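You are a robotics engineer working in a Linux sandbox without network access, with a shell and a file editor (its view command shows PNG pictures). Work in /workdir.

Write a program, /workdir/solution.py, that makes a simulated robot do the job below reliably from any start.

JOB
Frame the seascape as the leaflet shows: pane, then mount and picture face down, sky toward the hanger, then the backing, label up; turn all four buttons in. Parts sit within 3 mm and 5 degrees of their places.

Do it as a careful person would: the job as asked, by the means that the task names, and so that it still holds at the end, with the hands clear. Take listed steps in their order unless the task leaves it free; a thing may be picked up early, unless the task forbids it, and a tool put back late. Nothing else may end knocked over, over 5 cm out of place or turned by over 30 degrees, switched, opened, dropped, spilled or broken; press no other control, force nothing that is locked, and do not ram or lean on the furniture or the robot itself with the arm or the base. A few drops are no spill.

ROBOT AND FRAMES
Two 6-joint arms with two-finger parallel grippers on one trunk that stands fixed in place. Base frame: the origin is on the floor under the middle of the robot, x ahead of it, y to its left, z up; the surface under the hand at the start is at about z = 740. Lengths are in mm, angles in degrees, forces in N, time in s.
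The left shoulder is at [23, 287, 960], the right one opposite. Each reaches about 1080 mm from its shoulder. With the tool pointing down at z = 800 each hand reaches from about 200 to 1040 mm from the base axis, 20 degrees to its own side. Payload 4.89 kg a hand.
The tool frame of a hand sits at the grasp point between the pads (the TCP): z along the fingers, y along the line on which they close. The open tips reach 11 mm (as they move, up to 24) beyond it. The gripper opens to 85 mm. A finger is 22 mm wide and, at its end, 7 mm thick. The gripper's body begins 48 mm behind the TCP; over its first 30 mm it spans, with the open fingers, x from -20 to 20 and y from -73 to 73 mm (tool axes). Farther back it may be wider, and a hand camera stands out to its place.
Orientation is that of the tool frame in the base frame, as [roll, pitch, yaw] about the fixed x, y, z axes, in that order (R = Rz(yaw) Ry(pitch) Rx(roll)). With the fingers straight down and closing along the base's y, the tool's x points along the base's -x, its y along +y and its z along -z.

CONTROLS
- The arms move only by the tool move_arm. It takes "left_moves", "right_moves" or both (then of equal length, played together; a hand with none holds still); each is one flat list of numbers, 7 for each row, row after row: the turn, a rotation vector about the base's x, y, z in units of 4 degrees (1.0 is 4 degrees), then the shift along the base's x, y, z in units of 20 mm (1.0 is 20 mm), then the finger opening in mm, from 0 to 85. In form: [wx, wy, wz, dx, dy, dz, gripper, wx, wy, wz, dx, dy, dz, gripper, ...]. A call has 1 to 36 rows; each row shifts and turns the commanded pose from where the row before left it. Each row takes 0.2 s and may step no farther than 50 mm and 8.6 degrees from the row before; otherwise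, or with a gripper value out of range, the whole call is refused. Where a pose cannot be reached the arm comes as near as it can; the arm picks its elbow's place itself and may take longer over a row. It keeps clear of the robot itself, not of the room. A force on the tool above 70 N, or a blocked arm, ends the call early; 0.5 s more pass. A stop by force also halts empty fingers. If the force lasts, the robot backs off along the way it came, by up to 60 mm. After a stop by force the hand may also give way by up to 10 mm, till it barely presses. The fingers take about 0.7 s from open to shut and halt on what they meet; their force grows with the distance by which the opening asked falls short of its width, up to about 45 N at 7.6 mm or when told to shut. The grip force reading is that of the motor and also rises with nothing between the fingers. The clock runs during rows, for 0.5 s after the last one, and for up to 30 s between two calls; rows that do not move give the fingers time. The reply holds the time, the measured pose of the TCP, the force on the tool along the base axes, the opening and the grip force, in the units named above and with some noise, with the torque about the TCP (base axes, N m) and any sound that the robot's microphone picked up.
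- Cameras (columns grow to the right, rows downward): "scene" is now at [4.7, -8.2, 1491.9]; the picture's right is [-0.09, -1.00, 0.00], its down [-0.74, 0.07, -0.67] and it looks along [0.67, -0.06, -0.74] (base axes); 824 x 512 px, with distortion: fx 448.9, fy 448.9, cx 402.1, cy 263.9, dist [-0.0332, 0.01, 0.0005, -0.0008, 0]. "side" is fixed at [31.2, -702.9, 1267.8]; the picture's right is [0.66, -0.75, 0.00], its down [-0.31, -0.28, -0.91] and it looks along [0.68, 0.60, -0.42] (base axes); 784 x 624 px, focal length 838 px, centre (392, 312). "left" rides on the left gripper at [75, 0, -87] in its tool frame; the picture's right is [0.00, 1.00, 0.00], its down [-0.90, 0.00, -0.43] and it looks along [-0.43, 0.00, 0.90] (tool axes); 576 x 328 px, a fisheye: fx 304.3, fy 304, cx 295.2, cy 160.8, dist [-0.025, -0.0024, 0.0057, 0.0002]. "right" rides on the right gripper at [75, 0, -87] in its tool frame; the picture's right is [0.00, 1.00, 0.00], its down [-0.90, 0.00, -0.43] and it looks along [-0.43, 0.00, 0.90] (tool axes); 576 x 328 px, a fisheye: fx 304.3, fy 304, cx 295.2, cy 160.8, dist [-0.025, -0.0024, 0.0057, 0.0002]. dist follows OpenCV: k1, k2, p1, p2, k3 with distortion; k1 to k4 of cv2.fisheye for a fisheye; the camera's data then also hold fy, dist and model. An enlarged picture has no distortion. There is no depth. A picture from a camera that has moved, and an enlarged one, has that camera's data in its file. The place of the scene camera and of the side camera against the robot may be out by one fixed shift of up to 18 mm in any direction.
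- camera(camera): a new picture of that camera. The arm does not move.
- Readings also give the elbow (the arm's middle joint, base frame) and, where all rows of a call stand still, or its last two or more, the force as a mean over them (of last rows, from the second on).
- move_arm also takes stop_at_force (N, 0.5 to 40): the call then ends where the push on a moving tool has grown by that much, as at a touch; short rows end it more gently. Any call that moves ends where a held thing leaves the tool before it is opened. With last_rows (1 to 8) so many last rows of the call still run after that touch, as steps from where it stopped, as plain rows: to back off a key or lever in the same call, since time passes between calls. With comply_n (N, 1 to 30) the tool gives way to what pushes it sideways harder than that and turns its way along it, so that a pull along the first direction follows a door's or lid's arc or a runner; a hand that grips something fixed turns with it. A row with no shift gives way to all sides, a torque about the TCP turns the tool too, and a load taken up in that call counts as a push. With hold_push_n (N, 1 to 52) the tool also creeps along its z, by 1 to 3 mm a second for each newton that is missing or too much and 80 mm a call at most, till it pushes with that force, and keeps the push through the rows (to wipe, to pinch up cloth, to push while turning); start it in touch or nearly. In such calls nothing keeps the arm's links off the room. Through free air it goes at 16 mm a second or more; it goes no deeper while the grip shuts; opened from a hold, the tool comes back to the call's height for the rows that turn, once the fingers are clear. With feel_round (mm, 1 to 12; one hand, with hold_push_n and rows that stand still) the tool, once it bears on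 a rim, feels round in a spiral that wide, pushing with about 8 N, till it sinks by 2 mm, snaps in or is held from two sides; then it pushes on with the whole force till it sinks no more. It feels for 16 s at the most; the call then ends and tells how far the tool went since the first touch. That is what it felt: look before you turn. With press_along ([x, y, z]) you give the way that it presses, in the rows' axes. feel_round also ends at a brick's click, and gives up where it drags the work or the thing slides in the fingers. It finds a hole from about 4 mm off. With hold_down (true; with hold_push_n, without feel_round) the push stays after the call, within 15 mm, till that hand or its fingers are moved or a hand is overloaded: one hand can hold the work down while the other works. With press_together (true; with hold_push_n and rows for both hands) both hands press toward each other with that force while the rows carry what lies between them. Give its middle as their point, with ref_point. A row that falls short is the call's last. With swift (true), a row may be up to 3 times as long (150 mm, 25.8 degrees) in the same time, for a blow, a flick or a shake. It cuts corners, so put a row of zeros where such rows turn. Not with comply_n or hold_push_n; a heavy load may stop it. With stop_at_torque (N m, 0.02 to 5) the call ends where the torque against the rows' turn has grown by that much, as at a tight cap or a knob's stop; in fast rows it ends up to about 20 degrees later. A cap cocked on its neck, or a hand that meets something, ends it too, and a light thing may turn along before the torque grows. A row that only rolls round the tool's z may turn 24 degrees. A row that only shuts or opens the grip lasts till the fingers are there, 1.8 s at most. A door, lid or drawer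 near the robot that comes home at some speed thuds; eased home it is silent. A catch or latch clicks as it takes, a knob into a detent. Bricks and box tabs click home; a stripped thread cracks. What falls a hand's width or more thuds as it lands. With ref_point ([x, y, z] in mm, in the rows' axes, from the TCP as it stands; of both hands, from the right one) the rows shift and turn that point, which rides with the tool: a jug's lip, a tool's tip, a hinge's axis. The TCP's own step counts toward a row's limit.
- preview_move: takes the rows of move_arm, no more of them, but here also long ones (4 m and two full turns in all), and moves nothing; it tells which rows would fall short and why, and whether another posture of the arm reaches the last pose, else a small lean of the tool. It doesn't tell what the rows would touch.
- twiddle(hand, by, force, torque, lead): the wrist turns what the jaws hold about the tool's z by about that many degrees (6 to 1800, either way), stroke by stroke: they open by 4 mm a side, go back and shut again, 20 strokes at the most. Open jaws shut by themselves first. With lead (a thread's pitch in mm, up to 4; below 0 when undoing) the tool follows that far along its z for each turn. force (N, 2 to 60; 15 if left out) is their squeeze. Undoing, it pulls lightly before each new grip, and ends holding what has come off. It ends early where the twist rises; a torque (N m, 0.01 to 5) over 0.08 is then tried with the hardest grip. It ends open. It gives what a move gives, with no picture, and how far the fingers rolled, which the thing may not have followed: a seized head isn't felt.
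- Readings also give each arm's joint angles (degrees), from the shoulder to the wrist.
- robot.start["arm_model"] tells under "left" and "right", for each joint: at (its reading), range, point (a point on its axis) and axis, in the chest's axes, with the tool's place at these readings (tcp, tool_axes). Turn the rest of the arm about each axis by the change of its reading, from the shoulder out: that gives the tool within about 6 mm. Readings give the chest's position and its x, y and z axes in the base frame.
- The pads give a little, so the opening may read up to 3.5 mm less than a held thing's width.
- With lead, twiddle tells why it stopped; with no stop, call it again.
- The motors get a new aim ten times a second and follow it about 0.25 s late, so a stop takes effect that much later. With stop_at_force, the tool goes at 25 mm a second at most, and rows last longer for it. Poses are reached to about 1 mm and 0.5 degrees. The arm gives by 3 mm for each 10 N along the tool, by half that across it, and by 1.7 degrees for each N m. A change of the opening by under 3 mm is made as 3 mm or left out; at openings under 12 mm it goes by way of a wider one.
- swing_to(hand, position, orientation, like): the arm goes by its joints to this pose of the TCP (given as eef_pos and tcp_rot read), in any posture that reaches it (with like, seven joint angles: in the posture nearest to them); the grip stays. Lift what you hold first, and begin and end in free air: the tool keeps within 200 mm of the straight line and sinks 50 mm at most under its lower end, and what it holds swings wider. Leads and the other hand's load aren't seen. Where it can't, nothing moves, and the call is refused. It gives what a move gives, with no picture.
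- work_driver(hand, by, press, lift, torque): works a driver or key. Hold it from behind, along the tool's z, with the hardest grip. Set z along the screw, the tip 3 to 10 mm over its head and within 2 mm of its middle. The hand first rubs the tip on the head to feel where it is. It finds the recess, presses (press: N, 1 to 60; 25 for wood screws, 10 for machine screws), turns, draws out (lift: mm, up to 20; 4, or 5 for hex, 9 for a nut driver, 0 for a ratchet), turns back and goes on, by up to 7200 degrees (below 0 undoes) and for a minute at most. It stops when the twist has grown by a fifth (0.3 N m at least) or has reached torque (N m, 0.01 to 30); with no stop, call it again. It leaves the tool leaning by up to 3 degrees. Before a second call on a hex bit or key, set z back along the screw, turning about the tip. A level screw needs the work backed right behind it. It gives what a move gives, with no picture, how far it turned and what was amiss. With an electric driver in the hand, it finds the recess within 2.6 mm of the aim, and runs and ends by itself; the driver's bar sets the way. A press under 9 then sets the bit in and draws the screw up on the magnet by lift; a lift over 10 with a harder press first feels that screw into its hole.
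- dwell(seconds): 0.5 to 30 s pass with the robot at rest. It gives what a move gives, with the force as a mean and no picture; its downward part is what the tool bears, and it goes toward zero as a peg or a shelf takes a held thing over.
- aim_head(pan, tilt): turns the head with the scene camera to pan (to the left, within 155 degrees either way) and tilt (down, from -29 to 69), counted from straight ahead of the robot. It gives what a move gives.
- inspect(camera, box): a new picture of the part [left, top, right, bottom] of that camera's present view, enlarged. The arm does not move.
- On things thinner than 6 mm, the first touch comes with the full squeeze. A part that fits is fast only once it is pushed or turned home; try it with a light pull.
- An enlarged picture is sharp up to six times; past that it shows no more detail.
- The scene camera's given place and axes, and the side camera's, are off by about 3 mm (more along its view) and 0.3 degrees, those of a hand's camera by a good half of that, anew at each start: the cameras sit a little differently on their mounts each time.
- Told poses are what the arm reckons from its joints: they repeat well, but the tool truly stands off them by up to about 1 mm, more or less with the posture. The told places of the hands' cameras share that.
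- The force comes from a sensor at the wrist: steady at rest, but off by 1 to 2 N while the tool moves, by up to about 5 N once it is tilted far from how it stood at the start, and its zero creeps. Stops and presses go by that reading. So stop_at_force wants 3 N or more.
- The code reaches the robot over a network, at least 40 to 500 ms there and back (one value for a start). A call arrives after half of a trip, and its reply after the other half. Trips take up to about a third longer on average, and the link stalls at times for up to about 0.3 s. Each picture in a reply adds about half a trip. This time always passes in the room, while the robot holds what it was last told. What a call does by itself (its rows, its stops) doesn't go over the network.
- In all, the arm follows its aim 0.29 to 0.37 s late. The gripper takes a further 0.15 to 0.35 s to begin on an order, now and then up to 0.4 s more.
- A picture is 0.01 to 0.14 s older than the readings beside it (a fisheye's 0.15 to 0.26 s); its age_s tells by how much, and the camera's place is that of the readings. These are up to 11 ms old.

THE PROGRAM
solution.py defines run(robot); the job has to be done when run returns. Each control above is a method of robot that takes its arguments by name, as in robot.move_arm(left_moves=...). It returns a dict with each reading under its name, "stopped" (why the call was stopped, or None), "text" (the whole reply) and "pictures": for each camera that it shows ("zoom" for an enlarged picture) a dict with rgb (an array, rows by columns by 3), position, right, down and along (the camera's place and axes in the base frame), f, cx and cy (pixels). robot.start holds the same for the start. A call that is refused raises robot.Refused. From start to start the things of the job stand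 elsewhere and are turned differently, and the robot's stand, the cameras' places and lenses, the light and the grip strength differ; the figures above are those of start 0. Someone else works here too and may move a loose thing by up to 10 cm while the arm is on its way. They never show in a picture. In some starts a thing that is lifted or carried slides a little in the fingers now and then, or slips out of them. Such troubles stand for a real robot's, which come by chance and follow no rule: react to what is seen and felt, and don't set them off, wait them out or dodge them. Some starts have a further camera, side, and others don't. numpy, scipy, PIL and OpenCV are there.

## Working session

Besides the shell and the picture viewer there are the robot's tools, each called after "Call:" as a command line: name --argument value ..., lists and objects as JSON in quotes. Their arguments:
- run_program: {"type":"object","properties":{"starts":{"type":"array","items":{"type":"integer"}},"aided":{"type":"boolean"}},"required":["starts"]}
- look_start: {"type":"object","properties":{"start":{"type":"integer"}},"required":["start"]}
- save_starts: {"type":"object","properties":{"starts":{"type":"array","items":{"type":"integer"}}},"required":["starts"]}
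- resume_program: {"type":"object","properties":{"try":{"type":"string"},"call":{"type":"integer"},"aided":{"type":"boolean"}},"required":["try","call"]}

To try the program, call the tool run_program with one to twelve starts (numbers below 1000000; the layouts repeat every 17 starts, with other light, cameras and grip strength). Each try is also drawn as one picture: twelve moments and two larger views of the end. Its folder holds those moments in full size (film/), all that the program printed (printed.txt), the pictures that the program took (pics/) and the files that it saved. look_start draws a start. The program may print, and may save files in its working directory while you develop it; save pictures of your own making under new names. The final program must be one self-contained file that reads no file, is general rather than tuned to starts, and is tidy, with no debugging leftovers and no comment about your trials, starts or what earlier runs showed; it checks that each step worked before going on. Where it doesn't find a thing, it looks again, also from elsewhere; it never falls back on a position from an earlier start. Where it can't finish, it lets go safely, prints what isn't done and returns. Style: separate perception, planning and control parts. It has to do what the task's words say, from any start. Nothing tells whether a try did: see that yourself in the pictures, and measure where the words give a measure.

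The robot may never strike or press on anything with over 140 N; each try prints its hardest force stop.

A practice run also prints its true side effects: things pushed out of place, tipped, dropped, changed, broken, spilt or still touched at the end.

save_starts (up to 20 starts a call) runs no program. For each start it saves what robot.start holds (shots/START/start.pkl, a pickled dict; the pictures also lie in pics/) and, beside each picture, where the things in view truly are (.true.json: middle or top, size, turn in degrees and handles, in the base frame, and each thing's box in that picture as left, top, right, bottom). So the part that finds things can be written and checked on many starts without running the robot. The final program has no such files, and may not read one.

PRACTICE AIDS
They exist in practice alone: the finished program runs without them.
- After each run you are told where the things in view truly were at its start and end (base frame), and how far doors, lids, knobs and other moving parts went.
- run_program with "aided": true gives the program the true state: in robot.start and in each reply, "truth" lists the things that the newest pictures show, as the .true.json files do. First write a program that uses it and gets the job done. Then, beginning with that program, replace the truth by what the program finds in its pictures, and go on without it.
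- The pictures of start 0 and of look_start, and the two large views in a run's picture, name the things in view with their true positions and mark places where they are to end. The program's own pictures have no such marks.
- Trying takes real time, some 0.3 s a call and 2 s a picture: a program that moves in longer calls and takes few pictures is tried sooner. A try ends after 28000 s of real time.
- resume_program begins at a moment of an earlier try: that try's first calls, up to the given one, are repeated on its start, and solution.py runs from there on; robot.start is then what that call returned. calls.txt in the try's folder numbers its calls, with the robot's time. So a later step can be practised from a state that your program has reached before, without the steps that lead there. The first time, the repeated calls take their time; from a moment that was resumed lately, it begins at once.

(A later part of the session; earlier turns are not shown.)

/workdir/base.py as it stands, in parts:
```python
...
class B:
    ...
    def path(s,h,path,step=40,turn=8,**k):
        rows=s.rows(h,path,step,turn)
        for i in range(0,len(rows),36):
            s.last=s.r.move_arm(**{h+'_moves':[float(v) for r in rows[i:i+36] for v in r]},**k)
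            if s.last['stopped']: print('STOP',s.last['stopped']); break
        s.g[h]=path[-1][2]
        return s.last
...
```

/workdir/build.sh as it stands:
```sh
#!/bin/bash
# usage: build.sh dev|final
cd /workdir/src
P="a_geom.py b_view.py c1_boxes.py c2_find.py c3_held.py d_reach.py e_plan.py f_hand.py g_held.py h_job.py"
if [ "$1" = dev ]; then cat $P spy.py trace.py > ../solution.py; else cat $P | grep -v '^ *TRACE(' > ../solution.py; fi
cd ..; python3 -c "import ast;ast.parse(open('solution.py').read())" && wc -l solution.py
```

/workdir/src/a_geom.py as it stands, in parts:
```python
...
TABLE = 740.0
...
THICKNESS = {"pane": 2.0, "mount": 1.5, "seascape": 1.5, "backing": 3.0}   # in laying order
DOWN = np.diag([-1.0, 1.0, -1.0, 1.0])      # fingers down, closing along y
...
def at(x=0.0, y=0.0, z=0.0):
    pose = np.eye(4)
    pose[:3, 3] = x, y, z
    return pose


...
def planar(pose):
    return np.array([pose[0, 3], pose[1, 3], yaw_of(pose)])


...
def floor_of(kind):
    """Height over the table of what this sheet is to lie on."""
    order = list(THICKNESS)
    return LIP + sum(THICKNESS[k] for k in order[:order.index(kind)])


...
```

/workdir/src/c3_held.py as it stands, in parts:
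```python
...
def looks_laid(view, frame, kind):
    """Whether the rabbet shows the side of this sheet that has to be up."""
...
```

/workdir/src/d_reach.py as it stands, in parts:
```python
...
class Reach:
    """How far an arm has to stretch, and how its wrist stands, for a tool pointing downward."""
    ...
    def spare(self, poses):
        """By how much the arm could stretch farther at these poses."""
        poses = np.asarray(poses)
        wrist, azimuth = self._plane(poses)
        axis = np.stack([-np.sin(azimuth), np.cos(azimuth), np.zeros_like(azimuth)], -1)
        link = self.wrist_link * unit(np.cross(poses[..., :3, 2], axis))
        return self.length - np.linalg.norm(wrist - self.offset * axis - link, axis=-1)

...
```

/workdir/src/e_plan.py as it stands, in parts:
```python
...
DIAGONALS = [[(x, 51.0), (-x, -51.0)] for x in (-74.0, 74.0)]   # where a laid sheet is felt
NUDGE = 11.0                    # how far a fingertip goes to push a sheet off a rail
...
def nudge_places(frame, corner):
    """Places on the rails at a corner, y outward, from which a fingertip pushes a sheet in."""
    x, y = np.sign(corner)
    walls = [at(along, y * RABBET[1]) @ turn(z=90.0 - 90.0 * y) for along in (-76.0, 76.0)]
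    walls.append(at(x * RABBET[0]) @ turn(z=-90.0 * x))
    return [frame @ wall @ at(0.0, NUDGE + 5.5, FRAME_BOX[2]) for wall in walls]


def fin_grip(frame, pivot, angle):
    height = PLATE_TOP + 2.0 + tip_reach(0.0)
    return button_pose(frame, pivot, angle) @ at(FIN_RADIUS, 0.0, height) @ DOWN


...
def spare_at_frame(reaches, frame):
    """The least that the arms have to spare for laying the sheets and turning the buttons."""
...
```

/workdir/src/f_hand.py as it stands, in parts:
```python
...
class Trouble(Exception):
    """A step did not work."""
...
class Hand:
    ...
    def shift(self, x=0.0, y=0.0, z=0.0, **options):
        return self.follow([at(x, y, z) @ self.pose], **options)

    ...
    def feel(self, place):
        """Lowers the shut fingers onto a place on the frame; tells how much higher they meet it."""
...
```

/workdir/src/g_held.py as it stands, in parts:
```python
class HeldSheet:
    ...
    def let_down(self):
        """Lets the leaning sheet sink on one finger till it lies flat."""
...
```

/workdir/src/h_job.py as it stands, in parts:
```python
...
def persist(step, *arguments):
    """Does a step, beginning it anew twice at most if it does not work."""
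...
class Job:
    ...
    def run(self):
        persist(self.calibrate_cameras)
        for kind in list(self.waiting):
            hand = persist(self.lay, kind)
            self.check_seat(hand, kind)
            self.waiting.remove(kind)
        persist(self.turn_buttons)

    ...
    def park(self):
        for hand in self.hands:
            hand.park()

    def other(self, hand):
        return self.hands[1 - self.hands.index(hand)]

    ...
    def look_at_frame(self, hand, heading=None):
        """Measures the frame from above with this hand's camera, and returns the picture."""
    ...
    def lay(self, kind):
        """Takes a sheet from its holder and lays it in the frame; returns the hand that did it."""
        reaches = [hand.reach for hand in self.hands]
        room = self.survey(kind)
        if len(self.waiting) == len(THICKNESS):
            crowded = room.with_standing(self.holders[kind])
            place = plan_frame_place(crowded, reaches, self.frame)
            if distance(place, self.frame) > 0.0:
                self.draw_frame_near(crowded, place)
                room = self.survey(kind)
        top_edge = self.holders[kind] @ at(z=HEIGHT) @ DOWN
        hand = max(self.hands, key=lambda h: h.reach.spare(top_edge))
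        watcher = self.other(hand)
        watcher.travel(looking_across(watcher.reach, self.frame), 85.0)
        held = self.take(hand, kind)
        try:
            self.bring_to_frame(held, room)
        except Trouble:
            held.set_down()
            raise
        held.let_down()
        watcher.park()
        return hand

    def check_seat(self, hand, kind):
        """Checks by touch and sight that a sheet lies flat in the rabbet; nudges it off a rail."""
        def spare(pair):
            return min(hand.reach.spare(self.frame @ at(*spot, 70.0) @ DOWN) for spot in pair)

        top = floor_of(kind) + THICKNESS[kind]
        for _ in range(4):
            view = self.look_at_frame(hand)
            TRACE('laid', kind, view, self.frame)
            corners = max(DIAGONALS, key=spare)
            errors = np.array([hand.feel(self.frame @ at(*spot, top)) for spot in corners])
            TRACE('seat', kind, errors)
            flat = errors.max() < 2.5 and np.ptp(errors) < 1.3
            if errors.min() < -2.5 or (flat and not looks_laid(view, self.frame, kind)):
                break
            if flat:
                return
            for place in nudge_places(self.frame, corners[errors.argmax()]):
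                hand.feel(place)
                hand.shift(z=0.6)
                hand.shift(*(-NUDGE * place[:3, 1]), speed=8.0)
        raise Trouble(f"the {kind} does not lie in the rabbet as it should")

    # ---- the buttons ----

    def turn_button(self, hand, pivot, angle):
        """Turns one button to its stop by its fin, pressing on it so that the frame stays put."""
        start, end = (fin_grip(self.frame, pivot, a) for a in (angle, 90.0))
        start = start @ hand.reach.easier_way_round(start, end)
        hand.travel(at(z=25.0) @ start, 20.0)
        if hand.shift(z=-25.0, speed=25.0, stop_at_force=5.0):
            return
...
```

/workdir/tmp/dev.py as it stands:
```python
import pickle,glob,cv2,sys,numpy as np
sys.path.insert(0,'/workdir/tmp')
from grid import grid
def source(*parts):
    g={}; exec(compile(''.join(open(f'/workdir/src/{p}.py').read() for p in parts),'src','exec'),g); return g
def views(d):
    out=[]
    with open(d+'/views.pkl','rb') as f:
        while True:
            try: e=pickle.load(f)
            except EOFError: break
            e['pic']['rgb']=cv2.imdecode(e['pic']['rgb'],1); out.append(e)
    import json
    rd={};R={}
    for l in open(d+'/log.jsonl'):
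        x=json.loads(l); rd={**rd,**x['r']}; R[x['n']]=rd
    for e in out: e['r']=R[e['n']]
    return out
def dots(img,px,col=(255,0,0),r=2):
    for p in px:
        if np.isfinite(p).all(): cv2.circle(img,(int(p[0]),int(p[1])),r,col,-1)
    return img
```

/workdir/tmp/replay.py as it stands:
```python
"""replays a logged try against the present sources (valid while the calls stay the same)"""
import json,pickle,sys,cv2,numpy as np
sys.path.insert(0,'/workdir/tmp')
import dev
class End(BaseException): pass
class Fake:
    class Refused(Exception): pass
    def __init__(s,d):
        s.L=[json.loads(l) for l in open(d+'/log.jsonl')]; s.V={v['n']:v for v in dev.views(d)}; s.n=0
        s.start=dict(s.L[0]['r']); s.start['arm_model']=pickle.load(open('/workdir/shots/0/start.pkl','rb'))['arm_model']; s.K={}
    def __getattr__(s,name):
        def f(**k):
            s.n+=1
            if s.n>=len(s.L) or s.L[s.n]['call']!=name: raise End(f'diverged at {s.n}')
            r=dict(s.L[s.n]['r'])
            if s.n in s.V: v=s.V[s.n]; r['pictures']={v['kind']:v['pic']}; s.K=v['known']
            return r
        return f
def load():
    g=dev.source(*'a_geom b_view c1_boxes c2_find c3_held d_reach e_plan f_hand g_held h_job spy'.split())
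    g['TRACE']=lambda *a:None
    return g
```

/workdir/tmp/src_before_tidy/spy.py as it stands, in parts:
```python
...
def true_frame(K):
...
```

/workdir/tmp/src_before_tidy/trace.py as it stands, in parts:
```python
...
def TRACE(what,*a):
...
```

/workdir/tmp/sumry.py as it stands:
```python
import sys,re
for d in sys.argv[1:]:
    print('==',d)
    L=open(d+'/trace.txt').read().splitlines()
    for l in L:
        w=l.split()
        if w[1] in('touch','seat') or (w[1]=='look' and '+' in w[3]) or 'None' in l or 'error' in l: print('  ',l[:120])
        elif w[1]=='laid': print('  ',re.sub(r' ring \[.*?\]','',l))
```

Call:
run_program --starts '[53,54,55,56,57,58,59,60,61,62,63,64]' --aided true

```text
start 53: the program ran to its end; ended at 621 s after 304 calls; force stops 0; side effects: none; picture: runs/017_start53/film.png
truly, at the start (base frame, mm): picture frame middle [762.0, 78.0, 753.0], turned 81.0 degrees; clear pane middle [735.0, -175.0, 813.0], turned -57.0 degrees; window mount middle [679.0, 408.0, 813.0], turned -97.0 degrees; seascape middle [903.0, -176.0, 813.0], turned -94.0 degrees; backing board middle [873.0, 419.0, 813.0], turned -96.0 degrees; slotted holder middle [677.0, 409.0, 753.0], turned -97.0 degrees; far right turn button middle [684.0, 134.0, 766.0], turned to 0.0 degrees (shut 0.0, open 90.0); slotted holder middle [734.0, -176.0, 753.0], turned -57.0 degrees; far left turn button middle [670.0, 50.0, 766.0], turned to 0.0 degrees (shut 0.0, open 90.0); slotted holder middle [901.0, -176.0, 753.0], turned -94.0 degrees; near right turn button middle [834.0, 110.0, 766.0], turned to 0.0 degrees (shut 0.0, open 90.0); slotted holder middle [873.0, 419.0, 753.0], turned -96.0 degrees; near left turn button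 middle [820.0, 26.0, 766.0], turned to 0.0 degrees (shut 0.0, open 90.0)
truly, at the end (base frame, mm): picture frame middle [755.0, 82.0, 753.0], turned 80.0 degrees; clear pane middle [745.0, 85.0, 754.0], turned 80.0 degrees; window mount middle [744.0, 83.0, 755.0], turned 80.0 degrees; seascape middle [745.0, 85.0, 757.0], turned 80.0 degrees; backing board middle [745.0, 85.0, 760.0], turned 80.0 degrees
truly, parts that move: far right turn button turns from 0 (shut) to 90 (open) degrees: 0 at the start, 0 to 90 on the way, 90 at the end; far left turn button turns from 0 (shut) to 90 (open) degrees: 0 at the start, 0 to 90 on the way, 90 at the end; near right turn button turns from 0 (shut) to 90 (open) degrees: 0 at the start, 0 to 90 on the way, 90 at the end; near left turn button turns from 0 (shut) to 90 (open) degrees: 0 at the start, 0 to 90 on the way, 90 at the end
The seascape is framed.

start 54: the program ran to its end; ended at 586 s after 286 calls; force stops 0; side effects: none; picture: runs/017_start54/film.png
truly, at the start (base frame, mm): picture frame middle [714.0, 36.0, 753.0], turned 95.0 degrees; clear pane middle [674.0, -215.0, 813.0], turned -84.0 degrees; window mount middle [776.0, 370.0, 813.0], turned -118.0 degrees; seascape middle [895.0, -258.0, 813.0], turned -92.0 degrees; backing board middle [890.0, 357.0, 813.0], turned -81.0 degrees; slotted holder middle [672.0, -215.0, 753.0], turned -84.0 degrees; far left turn button middle [631.0, -13.0, 766.0], turned to 0.0 degrees (shut 0.0, open 90.0); slotted holder middle [893.0, -258.0, 753.0], turned -92.0 degrees; near left turn button middle [782.0, -1.0, 766.0], turned to 0.0 degrees (shut 0.0, open 90.0); far right turn button middle [624.0, 72.0, 766.0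], turned to 0.0 degrees (shut 0.0, open 90.0); near right turn button middle [775.0, 84.0, 766.0], turned to 0.0 degrees (shut 0.0, open 90.0)
truly, at the end (base frame, mm): picture frame middle [708.0, 36.0, 753.0], turned 95.0 degrees; clear pane middle [698.0, 34.0, 754.0], turned 95.0 degrees; window mount middle [697.0, 34.0, 755.0], turned 95.0 degrees; seascape middle [697.0, 35.0, 757.0], turned 95.0 degrees; backing board middle [697.0, 35.0, 760.0], turned 95.0 degrees
truly, parts that move: far left turn button turns from 0 (shut) to 90 (open) degrees: 0 at the start, 0 to 90 on the way, 90 at the end; near left turn button turns from 0 (shut) to 90 (open) degrees: 0 at the start, 0 to 90 on the way, 90 at the end; far right turn button turns from 0 (shut) to 90 (open) degrees: 0 at the start, 0 to 90 on the way, 90 at the end; near right turn button turns from 0 (shut) to 90 (open) degrees: 0 at the start, 0 to 90 on the way, 90 at the end
The seascape is framed.

start 55: the program ran to its end; ended at 539 s after 264 calls; force stops 0; side effects: none; picture: runs/017_start55/film.png
truly, at the start (base frame, mm): picture frame middle [763.0, -51.0, 753.0], turned -78.0 degrees; clear pane middle [697.0, -377.0, 813.0], turned -101.0 degrees; window mount middle [666.0, 260.0, 813.0], turned -73.0 degrees; seascape middle [898.0, -303.0, 813.0], turned -110.0 degrees; backing board middle [805.0, 270.0, 813.0], turned -86.0 degrees; slotted holder middle [664.0, 259.0, 753.0], turned -73.0 degrees; near left turn button middle [690.0, -24.0, 766.0], turned to 0.0 degrees (shut 0.0, open 90.0); slotted holder middle [696.0, -377.0, 753.0], turned -101.0 degrees; near right turn button middle [708.0, -107.0, 766.0], turned to 0.0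 degrees (shut 0.0, open 90.0); slotted holder middle [806.0, 270.0, 753.0], turned -86.0 degrees; far left turn button middle [839.0, 9.0, 766.0], turned to 0.0 degrees (shut 0.0, open 90.0); far right turn button middle [857.0, -75.0, 766.0], turned to 0.0 degrees (shut 0.0, open 90.0)
truly, at the end (base frame, mm): picture frame middle [773.0, -49.0, 753.0], turned -77.0 degrees; clear pane middle [784.0, -46.0, 754.0], turned -77.0 degrees; window mount middle [784.0, -46.0, 755.0], turned -77.0 degrees; seascape middle [784.0, -47.0, 757.0], turned -77.0 degrees; backing board middle [784.0, -46.0, 760.0], turned -77.0 degrees
truly, parts that move: near left turn button turns from 0 (shut) to 90 (open) degrees: 0 at the start, 0 to 90 on the way, 90 at the end; near right turn button turns from 0 (shut) to 90 (open) degrees: 0 at the start, 0 to 90 on the way, 90 at the end; far left turn button turns from 0 (shut) to 90 (open) degrees: 0 at the start, 0 to 89.9 on the way, 89.9 at the end; far right turn button turns from 0 (shut) to 90 (open) degrees: 0 at the start, 0 to 90 on the way, 90 at the end
The seascape is framed.

start 56: the program ran to its end; ended at 383 s after 191 calls; force stops 0; side effects: none; picture: runs/017_start56/film.png
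truly, at the start (base frame, mm): picture frame middle [855.0, 34.0, 753.0], turned 3.0 degrees; clear pane middle [682.0, -193.0, 813.0], turned -102.0 degrees; window mount middle [694.0, 409.0, 813.0], turned -85.0 degrees; seascape middle [882.0, -227.0, 813.0], turned -110.0 degrees; backing board middle [786.0, 286.0, 813.0], turned -93.0 degrees; slotted holder middle [692.0, 409.0, 753.0], turned -85.0 degrees; slotted holder middle [681.0, -193.0, 753.0], turned -102.0 degrees; slotted holder middle [786.0, 286.0, 753.0], turned -93.0 degrees; far left turn button middle [808.0, 118.0, 766.0], turned to 0.0 degrees (shut 0.0, open 90.0)
truly, at the end (base frame, mm): picture frame middle [819.0, 19.0, 753.0], turned 3.0 degrees; clear pane middle [819.0, 29.0, 754.0], turned 3.0 degrees; window mount middle [817.0, 30.0, 756.0], turned 3.0 degrees; seascape middle [818.0, 30.0, 757.0], turned 3.0 degrees; backing board middle [786.0, 286.0, 813.0], turned -93.0 degrees
truly, parts that move: far left turn button turns from 0 (shut) to 90 (open) degrees: 0 at the start, 0 to 0 on the way, 0 at the end; far right turn button turns from 0 (shut) to 90 (open) degrees: 0 at the start, 0 to 0 on the way, 0 at the end; near right turn button turns from 0 (shut) to 90 (open) degrees: 0 at the start, 0 to 0 on the way, 0 at the end; near left turn button turns from 0 (shut) to 90 (open) degrees: 0 at the start, 0 to 0 on the way, 0 at the end
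Stopped: the right hand did not arrive: out of reach.
Not done: the seascape is not laid in; the backing is not laid in; the buttons are not all turned in.

start 57: the program ran to its end; ended at 603 s after 283 calls; force stops 0; side effects: none; picture: runs/017_start57/film.png
truly, at the start (base frame, mm): picture frame middle [779.0, -7.0, 753.0], turned 119.0 degrees; clear pane middle [740.0, -274.0, 813.0], turned -65.0 degrees; window mount middle [788.0, 334.0, 813.0], turned -64.0 degrees; seascape middle [906.0, -311.0, 813.0], turned -122.0 degrees; backing board middle [948.0, 284.0, 813.0], turned -76.0 degrees; slotted holder middle [738.0, -275.0, 753.0], turned -65.0 degrees; slotted holder middle [786.0, 333.0, 753.0], turned -64.0 degrees; far left turn button middle [724.0, -86.0, 766.0], turned to 0.0 degrees (shut 0.0, open 90.0); slotted holder middle [904.0, -310.0, 753.0], turned -122.0 degrees; near right turn button middle [816.0, 62.0, 766.0], turned to 0.0 degrees (shut 0.0, open 90.0); far right turn button middle [683.0, -11.0, 766.0], turned to 0.0 degrees (shut 0.0, open 90.0); slotted holder middle [949.0, 284.0, 753.0], turned -76.0 degrees
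truly, at the end (base frame, mm): picture frame middle [773.0, -11.0, 753.0], turned 120.0 degrees; clear pane middle [764.0, -15.0, 754.0], turned 120.0 degrees; window mount middle [763.0, -16.0, 755.0], turned 120.0 degrees; seascape middle [764.0, -16.0, 757.0], turned 120.0 degrees; backing board middle [764.0, -16.0, 760.0], turned 120.0 degrees
truly, parts that move: far left turn button turns from 0 (shut) to 90 (open) degrees: 0 at the start, 0 to 90 on the way, 90 at the end; near right turn button turns from 0 (shut) to 90 (open) degrees: 0 at the start, 0 to 90 on the way, 90 at the end; far right turn button turns from 0 (shut) to 90 (open) degrees: 0 at the start, 0 to 90 on the way, 90 at the end; near left turn button turns from 0 (shut) to 90 (open) degrees: 0 at the start, 0 to 90 on the way, 90 at the end
The seascape is framed.

start 58: the program ran to its end; ended at 560 s after 264 calls; force stops 0; side effects: none; picture: runs/017_start58/film.png
truly, at the start (base frame, mm): picture frame middle [724.0, -63.0, 753.0], turned 151.0 degrees; clear pane middle [620.0, -352.0, 813.0], turned -99.0 degrees; window mount middle [654.0, 214.0, 813.0], turned -106.0 degrees; seascape middle [827.0, -374.0, 813.0], turned -114.0 degrees; backing board middle [795.0, 213.0, 813.0], turned -99.0 degrees; slotted holder middle [618.0, -352.0, 753.0], turned -99.0 degrees; far right turn button middle [645.0, -118.0, 766.0], turned to 0.0 degrees (shut 0.0, open 90.0); far left turn button middle [720.0, -159.0, 766.0], turned to 0.0 degrees (shut 0.0, open 90.0); slotted holder middle [652.0, 215.0, 753.0], turned -106.0 degrees; slotted holder middle [825.0, -373.0, 753.0], turned -114.0 degrees; near right turn button middle [718.0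, 15.0, 766.0], turned to 0.0 degrees (shut 0.0, open 90.0); slotted holder middle [795.0, 213.0, 753.0], turned -99.0 degrees
truly, at the end (base frame, mm): picture frame middle [721.0, -68.0, 753.0], turned 151.0 degrees; clear pane middle [716.0, -76.0, 754.0], turned 151.0 degrees; window mount middle [716.0, -77.0, 755.0], turned 151.0 degrees; seascape middle [716.0, -77.0, 757.0], turned 151.0 degrees; backing board middle [716.0, -77.0, 760.0], turned 151.0 degrees; slotted holder middle [617.0, -352.0, 753.0], turned -99.0 degrees
truly, parts that move: far right turn button turns from 0 (shut) to 90 (open) degrees: 0 at the start, 0 to 90 on the way, 90 at the end; far left turn button turns from 0 (shut) to 90 (open) degrees: 0 at the start, 0 to 90 on the way, 90 at the end; near right turn button turns from 0 (shut) to 90 (open) degrees: 0 at the start, 0 to 90 on the way, 90 at the end; near left turn button turns from 0 (shut) to 90 (open) degrees: 0 at the start, 0 to 90 on the way, 90 at the end
The seascape is framed.

start 59: the program ran to its end; ended at 593 s after 288 calls; force stops 0; side effects: none; picture: runs/017_start59/film.png
truly, at the start (base frame, mm): picture frame middle [710.0, -11.0, 753.0], turned 91.0 degrees; clear pane middle [585.0, -323.0, 813.0], turned -112.0 degrees; window mount middle [665.0, 282.0, 813.0], turned -116.0 degrees; seascape middle [829.0, -309.0, 813.0], turned -119.0 degrees; backing board middle [794.0, 311.0, 813.0], turned -105.0 degrees; slotted holder middle [584.0, -322.0, 753.0], turned -112.0 degrees; far right turn button middle [623.0, 30.0, 766.0], turned to 0.0 degrees (shut 0.0, open 90.0); far left turn button middle [625.0, -55.0, 766.0], turned to 0.0 degrees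 (shut 0.0, open 90.0); slotted holder middle [664.0, 282.0, 753.0], turned -116.0 degrees; slotted holder middle [827.0, -308.0, 753.0], turned -119.0 degrees; near left turn button middle [777.0, -52.0, 766.0], turned to 0.0 degrees (shut 0.0, open 90.0); near right turn button middle [775.0, 33.0, 766.0], turned to 0.0 degrees (shut 0.0, open 90.0); slotted holder middle [794.0, 311.0, 753.0], turned -105.0 degrees
truly, at the end (base frame, mm): picture frame middle [708.0, -7.0, 753.0], turned 91.0 degrees; clear pane middle [698.0, -7.0, 754.0], turned 91.0 degrees; window mount middle [697.0, -7.0, 755.0], turned 91.0 degrees; seascape middle [697.0, -8.0, 757.0], turned 91.0 degrees; backing board middle [697.0, -7.0, 760.0], turned 91.0 degrees
truly, parts that move: far right turn button turns from 0 (shut) to 90 (open) degrees: 0 at the start, 0 to 90 on the way, 90 at the end; far left turn button turns from 0 (shut) to 90 (open) degrees: 0 at the start, 0 to 90 on the way, 90 at the end; near left turn button turns from 0 (shut) to 90 (open) degrees: 0 at the start, 0 to 90 on the way, 90 at the end; near right turn button turns from 0 (shut) to 90 (open) degrees: 0 at the start, 0 to 90 on the way, 90 at the end
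The seascape is framed.

start 60: the program ran to its end; ended at 635 s after 260 calls; force stops 0; side effects: none; picture: runs/017_start60/film.png
truly, at the start (base frame, mm): picture frame middle [824.0, 55.0, 753.0], turned -116.0 degrees; clear pane middle [665.0, -223.0, 813.0], turned -124.0 degrees; window mount middle [649.0, 312.0, 813.0], turned -87.0 degrees; seascape middle [793.0, -202.0, 813.0], turned -61.0 degrees; backing board middle [795.0, 311.0, 813.0], turned -124.0 degrees; slotted holder middle [663.0, -222.0, 753.0], turned -124.0 degrees; slotted holder middle [647.0, 312.0, 753.0], turned -87.0 degrees; slotted holder middle [792.0, -203.0, 753.0], turned -61.0 degrees; near left turn button middle [783.0, 122.0, 766.0], turned to 0.0 degrees (shut 0.0, open 90.0); near right turn button middle [746.0, 45.0, 766.0], turned to 0.0 degrees (shut 0.0, open 90.0); slotted holder middle [795.0, 311.0, 753.0], turned -124.0 degrees; far right turn button middle [883.0, -21.0, 766.0], turned to 0.0 degrees (shut 0.0, open 90.0)
truly, at the end (base frame, mm): picture frame middle [794.0, 55.0, 753.0], turned -116.0 degrees; clear pane middle [803.0, 50.0, 754.0], turned -116.0 degrees; window mount middle [803.0, 50.0, 755.0], turned -116.0 degrees; seascape middle [803.0, 51.0, 757.0], turned -116.0 degrees; backing board middle [803.0, 51.0, 760.0], turned -116.0 degrees
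truly, parts that move: near left turn button turns from 0 (shut) to 90 (open) degrees: 0 at the start, 0 to 90 on the way, 90 at the end; near right turn button turns from 0 (shut) to 90 (open) degrees: 0 at the start, 0 to 90 on the way, 90 at the end; far right turn button turns from 0 (shut) to 90 (open) degrees: 0 at the start, 0 to 90 on the way, 90 at the end; far left turn button turns from 0 (shut) to 90 (open) degrees: 0 at the start, 0 to 90 on the way, 90 at the end
The seascape is framed.

start 61: the program ran to its end; ended at 590 s after 254 calls; force stops 0; side effects: none; picture: runs/017_start61/film.png
truly, at the start (base frame, mm): picture frame middle [686.0, 116.0, 753.0], turned -175.0 degrees; clear pane middle [596.0, -106.0, 813.0], turned -100.0 degrees; window mount middle [573.0, 363.0, 813.0], turned -79.0 degrees; seascape middle [737.0, -196.0, 813.0], turned -117.0 degrees; backing board middle [704.0, 339.0, 813.0], turned -81.0 degrees; slotted holder middle [572.0, 363.0, 753.0], turned -79.0 degrees; slotted holder middle [704.0, 339.0, 753.0], turned -81.0 degrees; near right turn button middle [638.0, 177.0, 766.0], turned to 0.0 degrees (shut 0.0, open 90.0); near left turn button middle [723.0, 184.0, 766.0], turned to 0.0 degrees (shut 0.0, open 90.0); slotted holder middle [595.0, -106.0, 753.0], turned -100.0 degrees; slotted holder middle [735.0, -195.0, 753.0], turned -117.0 degrees; far right turn button middle [651.0, 26.0, 766.0], turned to 0.0 degrees (shut 0.0, open 90.0); far left turn button middle [736.0, 33.0, 766.0], turned to 0.0 degrees (shut 0.0, open 90.0)
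truly, at the end (base frame, mm): picture frame middle [688.0, 113.0, 753.0], turned -175.0 degrees; clear pane middle [689.0, 103.0, 754.0], turned -175.0 degrees; window mount middle [688.0, 101.0, 755.0], turned -175.0 degrees; seascape middle [688.0, 102.0, 757.0], turned -175.0 degrees; backing board middle [689.0, 102.0, 760.0], turned -175.0 degrees; slotted holder middle [572.0, 363.0, 753.0], turned -79.0 degrees
truly, parts that move: near right turn button turns from 0 (shut) to 90 (open) degrees: 0 at the start, 0 to 90 on the way, 90 at the end; near left turn button turns from 0 (shut) to 90 (open) degrees: 0 at the start, 0 to 90 on the way, 90 at the end; far right turn button turns from 0 (shut) to 90 (open) degrees: 0 at the start, 0 to 90 on the way, 90 at the end; far left turn button turns from 0 (shut) to 90 (open) degrees: 0 at the start, 0 to 90 on the way, 90 at the end
The seascape is framed.

start 62: the program ran to its end; ended at 518 s after 264 calls; force stops 0; side effects: none; picture: runs/017_start62/film.png
truly, at the start (base frame, mm): picture frame middle [698.0, 39.0, 753.0], turned 165.0 degrees; clear pane middle [572.0, -223.0, 813.0], turned -99.0 degrees; window mount middle [641.0, 378.0, 813.0], turned -52.0 degrees; seascape middle [728.0, -249.0, 813.0], turned -99.0 degrees; backing board middle [800.0, 371.0, 813.0], turned -104.0 degrees; far right turn button middle [634.0, -33.0, 766.0], turned to 0.0 degrees (shut 0.0, open 90.0); slotted holder middle [571.0, -223.0, 753.0], turned -99.0 degrees; far left turn button middle [716.0, -55.0, 766.0], turned to 0.0 degrees (shut 0.0, open 90.0); slotted holder middle [727.0, -249.0, 753.0], turned -99.0 degrees; slotted holder middle [639.0, 376.0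, 753.0], turned -52.0 degrees; near right turn button middle [675.0, 114.0, 766.0], turned to 0.0 degrees (shut 0.0, open 90.0); near left turn button middle [757.0, 91.0, 766.0], turned to 0.0 degrees (shut 0.0, open 90.0); slotted holder middle [800.0, 371.0, 753.0], turned -104.0 degrees; leaflet middle [1012.0, -31.0, 873.0], turned -86.0 degrees
truly, at the end (base frame, mm): picture frame middle [697.0, 35.0, 753.0], turned 164.0 degrees; clear pane middle [695.0, 24.0, 754.0], turned 164.0 degrees; window mount middle [694.0, 24.0, 755.0], turned 164.0 degrees; seascape middle [694.0, 24.0, 757.0], turned 165.0 degrees; backing board middle [694.0, 24.0, 760.0], turned 165.0 degrees; slotted holder middle [639.0, 376.0, 753.0], turned -52.0 degrees
truly, parts that move: far right turn button turns from 0 (shut) to 90 (open) degrees: 0 at the start, 0 to 90 on the way, 90 at the end; far left turn button turns from 0 (shut) to 90 (open) degrees: 0 at the start, 0 to 90 on the way, 90 at the end; near right turn button turns from 0 (shut) to 90 (open) degrees: 0 at the start, 0 to 90 on the way, 90 at the end; near left turn button turns from 0 (shut) to 90 (open) degrees: 0 at the start, 0 to 90 on the way, 90 at the end
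The seascape is framed.

start 63: the program ran to its end; ended at 659 s after 284 calls; force stops 0; side effects: none; picture: runs/017_start63/film.png
truly, at the start (base frame, mm): picture frame middle [855.0, -19.0, 753.0], turned 169.0 degrees; clear pane middle [771.0, -351.0, 813.0], turned -65.0 degrees; window mount middle [782.0, 229.0, 813.0], turned -62.0 degrees; seascape middle [898.0, -349.0, 813.0], turned -115.0 degrees; backing board middle [974.0, 242.0, 813.0], turned -114.0 degrees; slotted holder middle [780.0, 228.0, 753.0], turned -62.0 degrees; near right turn button middle [826.0, 53.0, 766.0], turned to 0.0 degrees (shut 0.0, open 90.0); slotted holder middle [769.0, -352.0, 753.0], turned -65.0 degrees; far right turn button middle [797.0, -96.0, 766.0], turned to 0.0 degrees (shut 0.0, open 90.0); near left turn button middle [909.0, 37.0, 766.0], turned to 0.0 degrees (shut 0.0, open 90.0); slotted holder middle [974.0, 242.0, 753.0], turned -114.0 degrees
truly, at the end (base frame, mm): picture frame middle [810.0, -5.0, 753.0], turned 169.0 degrees; clear pane middle [809.0, -15.0, 754.0], turned 169.0 degrees; window mount middle [808.0, -15.0, 755.0], turned 169.0 degrees; seascape middle [809.0, -15.0, 757.0], turned 169.0 degrees; backing board middle [808.0, -15.0, 760.0], turned 169.0 degrees
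truly, parts that move: near right turn button turns from 0 (shut) to 90 (open) degrees: 0 at the start, 0 to 90 on the way, 90 at the end; far right turn button turns from 0 (shut) to 90 (open) degrees: 0 at the start, 0 to 90 on the way, 90 at the end; near left turn button turns from 0 (shut) to 90 (open) degrees: 0 at the start, 0 to 90 on the way, 90 at the end; far left turn button turns from 0 (shut) to 90 (open) degrees: 0 at the start, 0 to 90 on the way, 90 at the end
The seascape is framed.

start 64: the program ran to its end; ended at 562 s after 262 calls; force stops 0; side effects: none; picture: runs/017_start64/film.png
truly, at the start (base frame, mm): picture frame middle [676.0, -70.0, 753.0], turned -14.0 degrees; clear pane middle [590.0, -325.0, 813.0], turned -72.0 degrees; window mount middle [598.0, 219.0, 813.0], turned -113.0 degrees; seascape middle [734.0, -313.0, 813.0], turned -66.0 degrees; backing board middle [710.0, 284.0, 813.0], turned -90.0 degrees; near left turn button middle [618.0, -123.0, 766.0], turned to 0.0 degrees (shut 0.0, open 90.0); slotted holder middle [588.0, -325.0, 753.0], turned -72.0 degrees; near right turn button middle [701.0, -144.0, 766.0], turned to 0.0 degrees (shut 0.0, open 90.0); slotted holder middle [596.0, 219.0, 753.0], turned -113.0 degrees; slotted holder middle [732.0, -314.0, 753.0], turned -66.0 degrees; slotted holder middle [710.0, 284.0, 753.0], turned -90.0 degrees; far left turn button middle [656.0, 24.0, 766.0], turned to 0.0 degrees (shut 0.0, open 90.0); far right turn button middle [738.0, 3.0, 766.0], turned to 0.0 degrees (shut 0.0, open 90.0)
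truly, at the end (base frame, mm): picture frame middle [673.0, -68.0, 753.0], turned -14.0 degrees; clear pane middle [676.0, -57.0, 754.0], turned -14.0 degrees; window mount middle [675.0, -57.0, 755.0], turned -14.0 degrees; seascape middle [675.0, -58.0, 757.0], turned -14.0 degrees; backing board middle [676.0, -58.0, 760.0], turned -14.0 degrees
truly, parts that move: near left turn button turns from 0 (shut) to 90 (open) degrees: 0 at the start, 0 to 90 on the way, 90 at the end; near right turn button turns from 0 (shut) to 90 (open) degrees: 0 at the start, 0 to 90 on the way, 90 at the end; far left turn button turns from 0 (shut) to 90 (open) degrees: 0 at the start, 0 to 90 on the way, 90 at the end; far right turn button turns from 0 (shut) to 90 (open) degrees: 0 at the start, 0 to 90 on the way, 90 at the end
The seascape is framed.
```

```bash
cd /workdir && tail -4 runs/017_start56/trace.txt | cut -c1-150; python3 - <<'E'
import json
for l in open('runs/017_start56/log.jsonl'):
    d=json.loads(l); r=d['r']
    if d['n']>=178 and 'right_eef_pos' in r:
        t=r['text']; i=t.find('head pan'); 
        print(d['n'],list(d['args']),r['right_eef_pos'],r['right_tcp_rot'],r['right_joint angles'],r['right_finger_gap'],(r['stopped'] or '')[:30],t[i+30:i+300].replace('\n','|'))
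E
python3 tmp/trace.py runs/017_start* | cut -c1-130
```

```text
#173 frame right [-0.1 -1.3 0.3]
#175 touch seascape True [0.0 0.0]
#187 frame right [-0.1 -1.3 0.2]
#187 laid seascape border [0.24 0.03 0.63] mid [0.24 0.03 0.64] ring [0.24 0.03 0.64] true [0.0 -0.7 17.0] tilt 0
178 [] [814.7, 79.9, 845.6] [170.3, -0.2, -176.5] [22.5, 65.9, 0.0, 32.0, 100.9, 80.8, 19.2] 16.0  
179 [] [815.2, 75.3, 874.8] [170.3, -0.2, -176.5] [22.2, 64.6, 0.0, 30.4, 98.0, 80.8, 18.9] 16.0  
180 [] [815.1, 75.2, 874.7] [170.3, -0.2, -176.5] [22.2, 64.6, 0.0, 30.4, 97.9, 80.8, 18.9] 85.1  
181 [] [819.2, 8.3, 791.1] [170.3, -0.2, -176.5] [17.9, 62.3, 0.0, 47.5, 111.9, 80.6, 14.6] 85.1  
182 [] [819.8, -1.9, 790.9] [170.3, -0.2, -176.5] [17.3, 61.5, 0.0, 48.9, 112.5, 80.6, 13.9] 85.1  
183 [] [820.0, -1.7, 861.2] [170.3, -0.2, -176.5] [17.3, 57.8, 0.0, 45.5, 105.5, 80.6, 13.9] 85.1  
184 [] [820.0, -1.6, 861.1] [170.3, -0.2, -176.4] [17.3, 57.8, 0.0, 45.5, 105.4, 80.6, 13.9] 85.1  
185 [] [820.2, -1.8, 934.5] [170.3, -0.2, -176.5] [17.3, 55.5, 0.0, 39.0, 96.7, 80.6, 13.9] 85.1  
186 [] [772.4, 26.7, 935.6] [-180.0, 0.0, -176.5] [22.9, 53.1, 0.0, 42.4, 95.5, 90.0, 19.4] 85.1  
188 [] [887.2, -14.2, 819.7] [179.9, 0.2, -176.5] [17.8, 82.4, 0.0, 1.1, 83.6, 90.0, 14.2] 0.0  
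189 [] [891.2, -16.4, 800.8] [179.8, 0.3, -176.5] [17.5, 83.7, 0.0, 1.1, 85.2, 89.9, 14.0] 0.0  
190 [] [864.5, -28.7, 934.9] [179.8, 0.4, -176.5] [17.3, 68.5, 0.0, 12.6, 81.5, 89.9, 13.8] 0.0  
191 [] [380.0, -620.9, 1020.7] [179.9, 0.1, -179.7] [-53.0, -17.1, 0.0, 122.4, 105.3, 89.9, -53.3] 85.1  
== runs/017_start53
   37 74.2 look clear pane slid [-1. -0. 25.] -> [-14.   0.  67.] [740.0, 870.0] gap 1.9
   46 94.3 look clear pane slid [-14.   0.  67.] -> [ 0.  1. 27.] [740.0, 870.0] gap 1.9
   51 103.4 look clear pane slid [ 0.  1. 27.] -> [-3. -0. 71.] [740.0, 871.0] gap 1.9
   56 111.5 look clear pane slid [-3. -0. 71.] -> [-1.  0. 27.] [740.0, 870.0] gap 1.9
   119 236.8 look window mount slid [ 1.  1. 36.] -> [ 1.  0. 42.] [774.0, 906.0] gap 0.8
   227 460.9 look backing board slid [-0.  1. 26.] -> [ 1.  0. 32.] [775.0, 906.0] gap 2.9
== runs/017_start54
   113 223.7 touch window mount slid [ 0. -1. 37.] -> [-2.  0. 37.] [755.0, 885.0] gap 1.1
   169 338.9 look seascape slid [ 0. -0. 25.] -> [-1.  1. 28.] [756.0, 885.0] gap 2.0
   215 434.9 look backing board slid [-1.  0. 26.] -> [-1. -1. 28.] [779.0, 909.0] gap 2.8
== runs/017_start55
   129 264.2 look seascape slid [-0. -0. 26.] -> [ 0. -1. 60.] [748.0, 878.0] gap 1.9
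   134 271.4 look seascape slid [ 0. -1. 60.] -> [ 1.  0. 27.] [748.0, 878.0] gap 1.9
== runs/017_start56
   30 61.4 frame picture frame moved [856.0, 34.0, 753.0] [815.0, 14.0, 753.0] 3.0
   61 120.3 look clear pane slid [-4.  1. 25.] -> [-3. -1. 28.] [779.0, 910.0] gap 2.0
== runs/017_start57
== runs/017_start58
== runs/017_start59
   45 88.9 look clear pane slid [ 0. -0. 25.] -> [ 1.  0. 31.] [776.0, 906.0] gap 2.2
   55 105.7 look clear pane slid [ 1.  0. 31.] -> [-1.  0. 34.] [783.0, 914.0] gap 2.2
   59 112.4 look clear pane slid [-1.  0. 34.] -> [-0. -0. 39.] [777.0, 908.0] gap 2.2
   163 326.1 look seascape slid [-0.  0. 25.] -> [-0.  0. 30.] [779.0, 909.0] gap 2.2
== runs/017_start60
   30 72.3 frame picture frame moved [824.0, 55.0, 753.0] [790.0, 55.0, 753.0] -116.0
   98 238.1 look window mount slid [ 0. -0. 36.] -> [ 0. -0. 40.] [778.0, 909.0] gap 0.7
== runs/017_start61
   94 212.9 look window mount slid [ 1.  0. 38.] -> [ 1. -1. 40.] [781.0, 911.0] gap 0.9
   137 315.9 look seascape slid [-0. -0. 25.] -> [-0. -0. 28.] [779.0, 909.0] gap 1.9
== runs/017_start62
== runs/017_start63
   30 67.4 frame picture frame moved [855.0, -20.0, 753.0] [811.0, -1.0, 753.0] 169.0
   145 335.3 look seascape slid [-1. -0. 25.] -> [ 5.  0. 67.] [740.0, 870.0] gap 2.0
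   150 344.1 look seascape slid [ 5.  0. 67.] -> [ 0. -1. 27.] [740.0, 870.0] gap 2.0
== runs/017_start64
   141 298.7 look seascape slid [ 0.  1. 25.] -> [ 1. -0. 31.] [775.0, 907.0] gap 2.1
```

```bash
cd /workdir && cat tmp/lay.py | head -20; cat > tmp/t13.py <<'E'
import sys,pickle,glob,json; sys.path.insert(0,'/workdir/tmp')
from replay import *
g=load(); globals().update({k:v for k,v in g.items() if not k.startswith('__')})
S=pickle.load(open('shots/0/start.pkl','rb')); R=[Reach(S['arm_model'][s],S['chest position']) for s in('left','right')]
done=set()
for d in sorted(glob.glob('runs/01[2347]_*'),reverse=True):
    lay=int(d.split('start')[1])%17
    if lay in done: continue
    done.add(lay); K={}
    for l in open(d+'/log.jsonl'):
        for x in json.loads(l)['r'].get('truth',[]): K[x['name']]=x
    F=true_frame(K)
    sp=[[min(r.spare(F@at(*s,75.)@DOWN) for s in pair) for pair in DIAGONALS] for r in R]
    print(lay,planar(F).round(),'feel',np.round(sp).tolist(),'frame',round(spare_at_frame(R,F)))
E
python3 tmp/t13.py | sort -n
```

```text
import sys,json,pickle; sys.path.insert(0,'/workdir/tmp')
from dev import *
def layout(s):
    K={};H=[]
    for c in('left','right','side','scene'):
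        try: T=json.load(open(f'/workdir/shots/{s}/pics/000_{c}.true.json'))['things']
        except FileNotFoundError: continue
        for x in T: K[x['name']]=x
    return pickle.load(open(f'/workdir/shots/{s}/start.pkl','rb')),K
0 [612. -52. 173.] feel [[105.0, 156.0], [230.0, 169.0]] frame 160
1 [ 738.   49. -160.] feel [[60.0, 132.0], [36.0, 11.0]] frame 69
2 [ 745.   84. -100.] feel [[126.0, 87.0], [-18.0, 49.0]] frame 26
3 [697.  35. -85.] feel [[170.0, 92.0], [56.0, 128.0]] frame 84
4 [783. -47. 103.] feel [[38.0, -29.0], [37.0, 72.0]] frame 33
5 [ 818.   29. -177.] feel [[-22.0, 27.0], [-6.0, -49.0]] frame 17
6 [764. -16. -60.] feel [[49.0, 4.0], [56.0, 56.0]] frame 36
7 [715. -77. -29.] feel [[17.0, 31.0], [175.0, 98.0]] frame 79
8 [697.  -7. -89.] feel [[149.0, 69.0], [79.0, 153.0]] frame 101
9 [803.  50.  64.] feel [[38.0, 36.0], [-48.0, 2.0]] frame 18
10 [689. 102.   5.] feel [[127.0, 176.0], [69.0, 14.0]] frame 68
11 [694.  24. -16.] feel [[88.0, 114.0], [135.0, 60.0]] frame 98
12 [808. -15. -11.] feel [[-32.0, -1.0], [41.0, -19.0]] frame 22
13 [676. -58. 166.] feel [[54.0, 92.0], [185.0, 119.0]] frame 117
14 [796. -40. 167.] feel [[-34.0, -2.0], [64.0, 3.0]] frame 20
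15 [663.  17. 159.] feel [[113.0, 132.0], [169.0, 93.0]] frame 155
16 [ 775.  -13. -151.] feel [[3.0, 74.0], [24.0, 23.0]] frame 30
```

```bash
cd /workdir && python3 - <<'E'
def sub(path, old, new):
    path='src/'+path+'.py'; s=open(path).read(); assert s.count(old)==1, (path, old, s.count(old)); open(path,'w').write(s.replace(old,new))
s=open('src/h_job.py').read()
a=s.index('    def check_seat'); b=s.index('    # ---- the buttons')
s=s[:a]+'''    def check_seat(self, layer, kind):
        """Checks by touch and sight that a sheet lies flat in the rabbet; nudges it off a rail."""
        def ease(choice):
            hand, spots = choice
            return min(15.0, *(spare_at_spot(hand.reach, self.frame @ at(*s)) for s in spots))

        hand, corners = max(itertools.product((layer, self.other(layer)), DIAGONALS), key=ease)
        self.other(hand).park()
        view = self.look_at_frame(hand)
        TRACE('laid', kind, view, self.frame)
        top = floor_of(kind) + THICKNESS[kind]
        errors = np.array([hand.feel(self.frame @ at(*spot, top)) for spot in corners])
        TRACE('seat', kind, errors)
        if errors.min() < -2.5:
            raise Trouble(f"the {kind} is not felt in the rabbet")
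        if errors.max() > 2.5 or np.ptp(errors) > 1.3:
            for place in nudge_places(self.frame, corners[errors.argmax()]):
                if spare_at_spot(hand.reach, place) > 5.0:
                    hand.feel(place)
                    hand.shift(z=0.6)
                    hand.shift(*(-NUDGE * place[:3, 1]), speed=8.0)
            raise Trouble(f"the {kind} did not lie flat in the rabbet")
        if not looks_laid(view, self.frame, kind):
            raise Trouble(f"the {kind} does not show the side that has to be up")

'''+s[b:]
open('src/h_job.py','w').write(s)
sub('h_job','            self.check_seat(hand, kind)\n','            persist(self.check_seat, hand, kind)\n')
sub('h_job','''        held.let_down()
        watcher.park()
''','''        held.let_down()
''')
sub('e_plan','''def fin_grip(''','''def spare_at_spot(reach, spot):
    """What an arm has to spare for coming down on a spot of the frame with its fingertips."""
    return reach.spare(at(*spot[:2, 3], TABLE + 75.0) @ DOWN)


def fin_grip(''')
E
./build.sh dev; python3 tmp/sumry.py runs/017_start* | grep -E "touch|==|None|error" | awk '/==/{printf "\n%s ",$2;next}{printf "%s ",$4=="True"?$5" "$6:$0}' | cut -c10-; echo; python3 tmp/sumry.py runs/017_start* | grep -E "seat" | tr -d '[]' | awk '{d=$4-$5; if(d<0)d=-d; if(d>m)m=d; if($4<lo)lo=$4; if($5<lo)lo=$5; if($4>hi)hi=$4}END{print "seat max diff",m,"lo",lo,"hi",hi}'; grep -c buttons runs/017_*/trace.txt | cut -d: -f2 | tr '\n' ' '; cat runs/017_*/trace.txt | grep ' look ' | awk '{if($11<0.62 || $6<0.42) print}' | cut -c1-100 | head -20
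```

```text
1416 solution.py

start53 [2.0 1.7] [0.4 0.1] [-0.0 0.3] [0.6 1.5] 
start54 [0.2 -0.1] [-0.1 -0.1] [2.0 2.4] [0.5 0.2] 
start55 [0.2 -0.1] [0.0 1.0] [-0.5 0.1] [0.9 0.9] 
start56 [10.8 10.8] [2.8 2.2] [0.4 0.1] [0.0 0.0] 
start57 [-0.1 -0.7] [0.8 0.2] [0.0 0.0] [0.4 0.4] 
start58 [0.2 0.2] [-0.3 0.0] [0.1 0.7] [0.7 0.7] 
start59 [0.5 0.5] [-0.2 -0.2] [0.6 0.3] [-0.3 0.1] 
start60 [0.3 0.6] [-0.1 -0.1] [0.3 0.3] [1.1 0.1] 
start61 [0.5 1.4] [1.0 1.0] [-0.6 -0.6] [0.9 0.3] 
start62 [-0.2 0.4] [0.8 1.8] [0.3 0.9] [0.3 0.6] 
start63 [0.2 0.2] [0.4 0.1] [-0.2 0.1] [-0.2 -0.2] 
start64 [0.7 -0.2] [-1.1 -1.7] [1.1 2.0] [0.2 0.2] 

seat max diff 0.4 lo -1.7 hi 0.6
5 5 5 0 5 5 5 5 5 5 6 5 #38 look pane left face 0.71 [-15.0 -42.0 0.0] sc 0.44 true [-14.1 -0.4 -41.6] gap 1.9
#39 look pane scene face 0.38 [-21.6 -45.7 -0.5] sc 0.54 true [-14.1 -0.4 -41.6] gap 1.9
#52 look pane left face 0.90 [-2.5 -47.5 0.0] sc 0.61 true [-2.7 0.3 -44.6] gap 1.9
#58 look pane left face 0.90 [-1.0 -3.5 0.0] sc 0.56 true [-0.8 0.5 -1.9] gap 1.9
#60 look pane left face 0.90 [-1.0 -3.5 0.0] sc 0.59 true [-0.4 0.5 -2.0] gap 1.9
#38 look pane left face 0.52 [1.0 1.0 0.0] sc 0.61 true [0.8 -0.1 0.3] gap 2.0
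```

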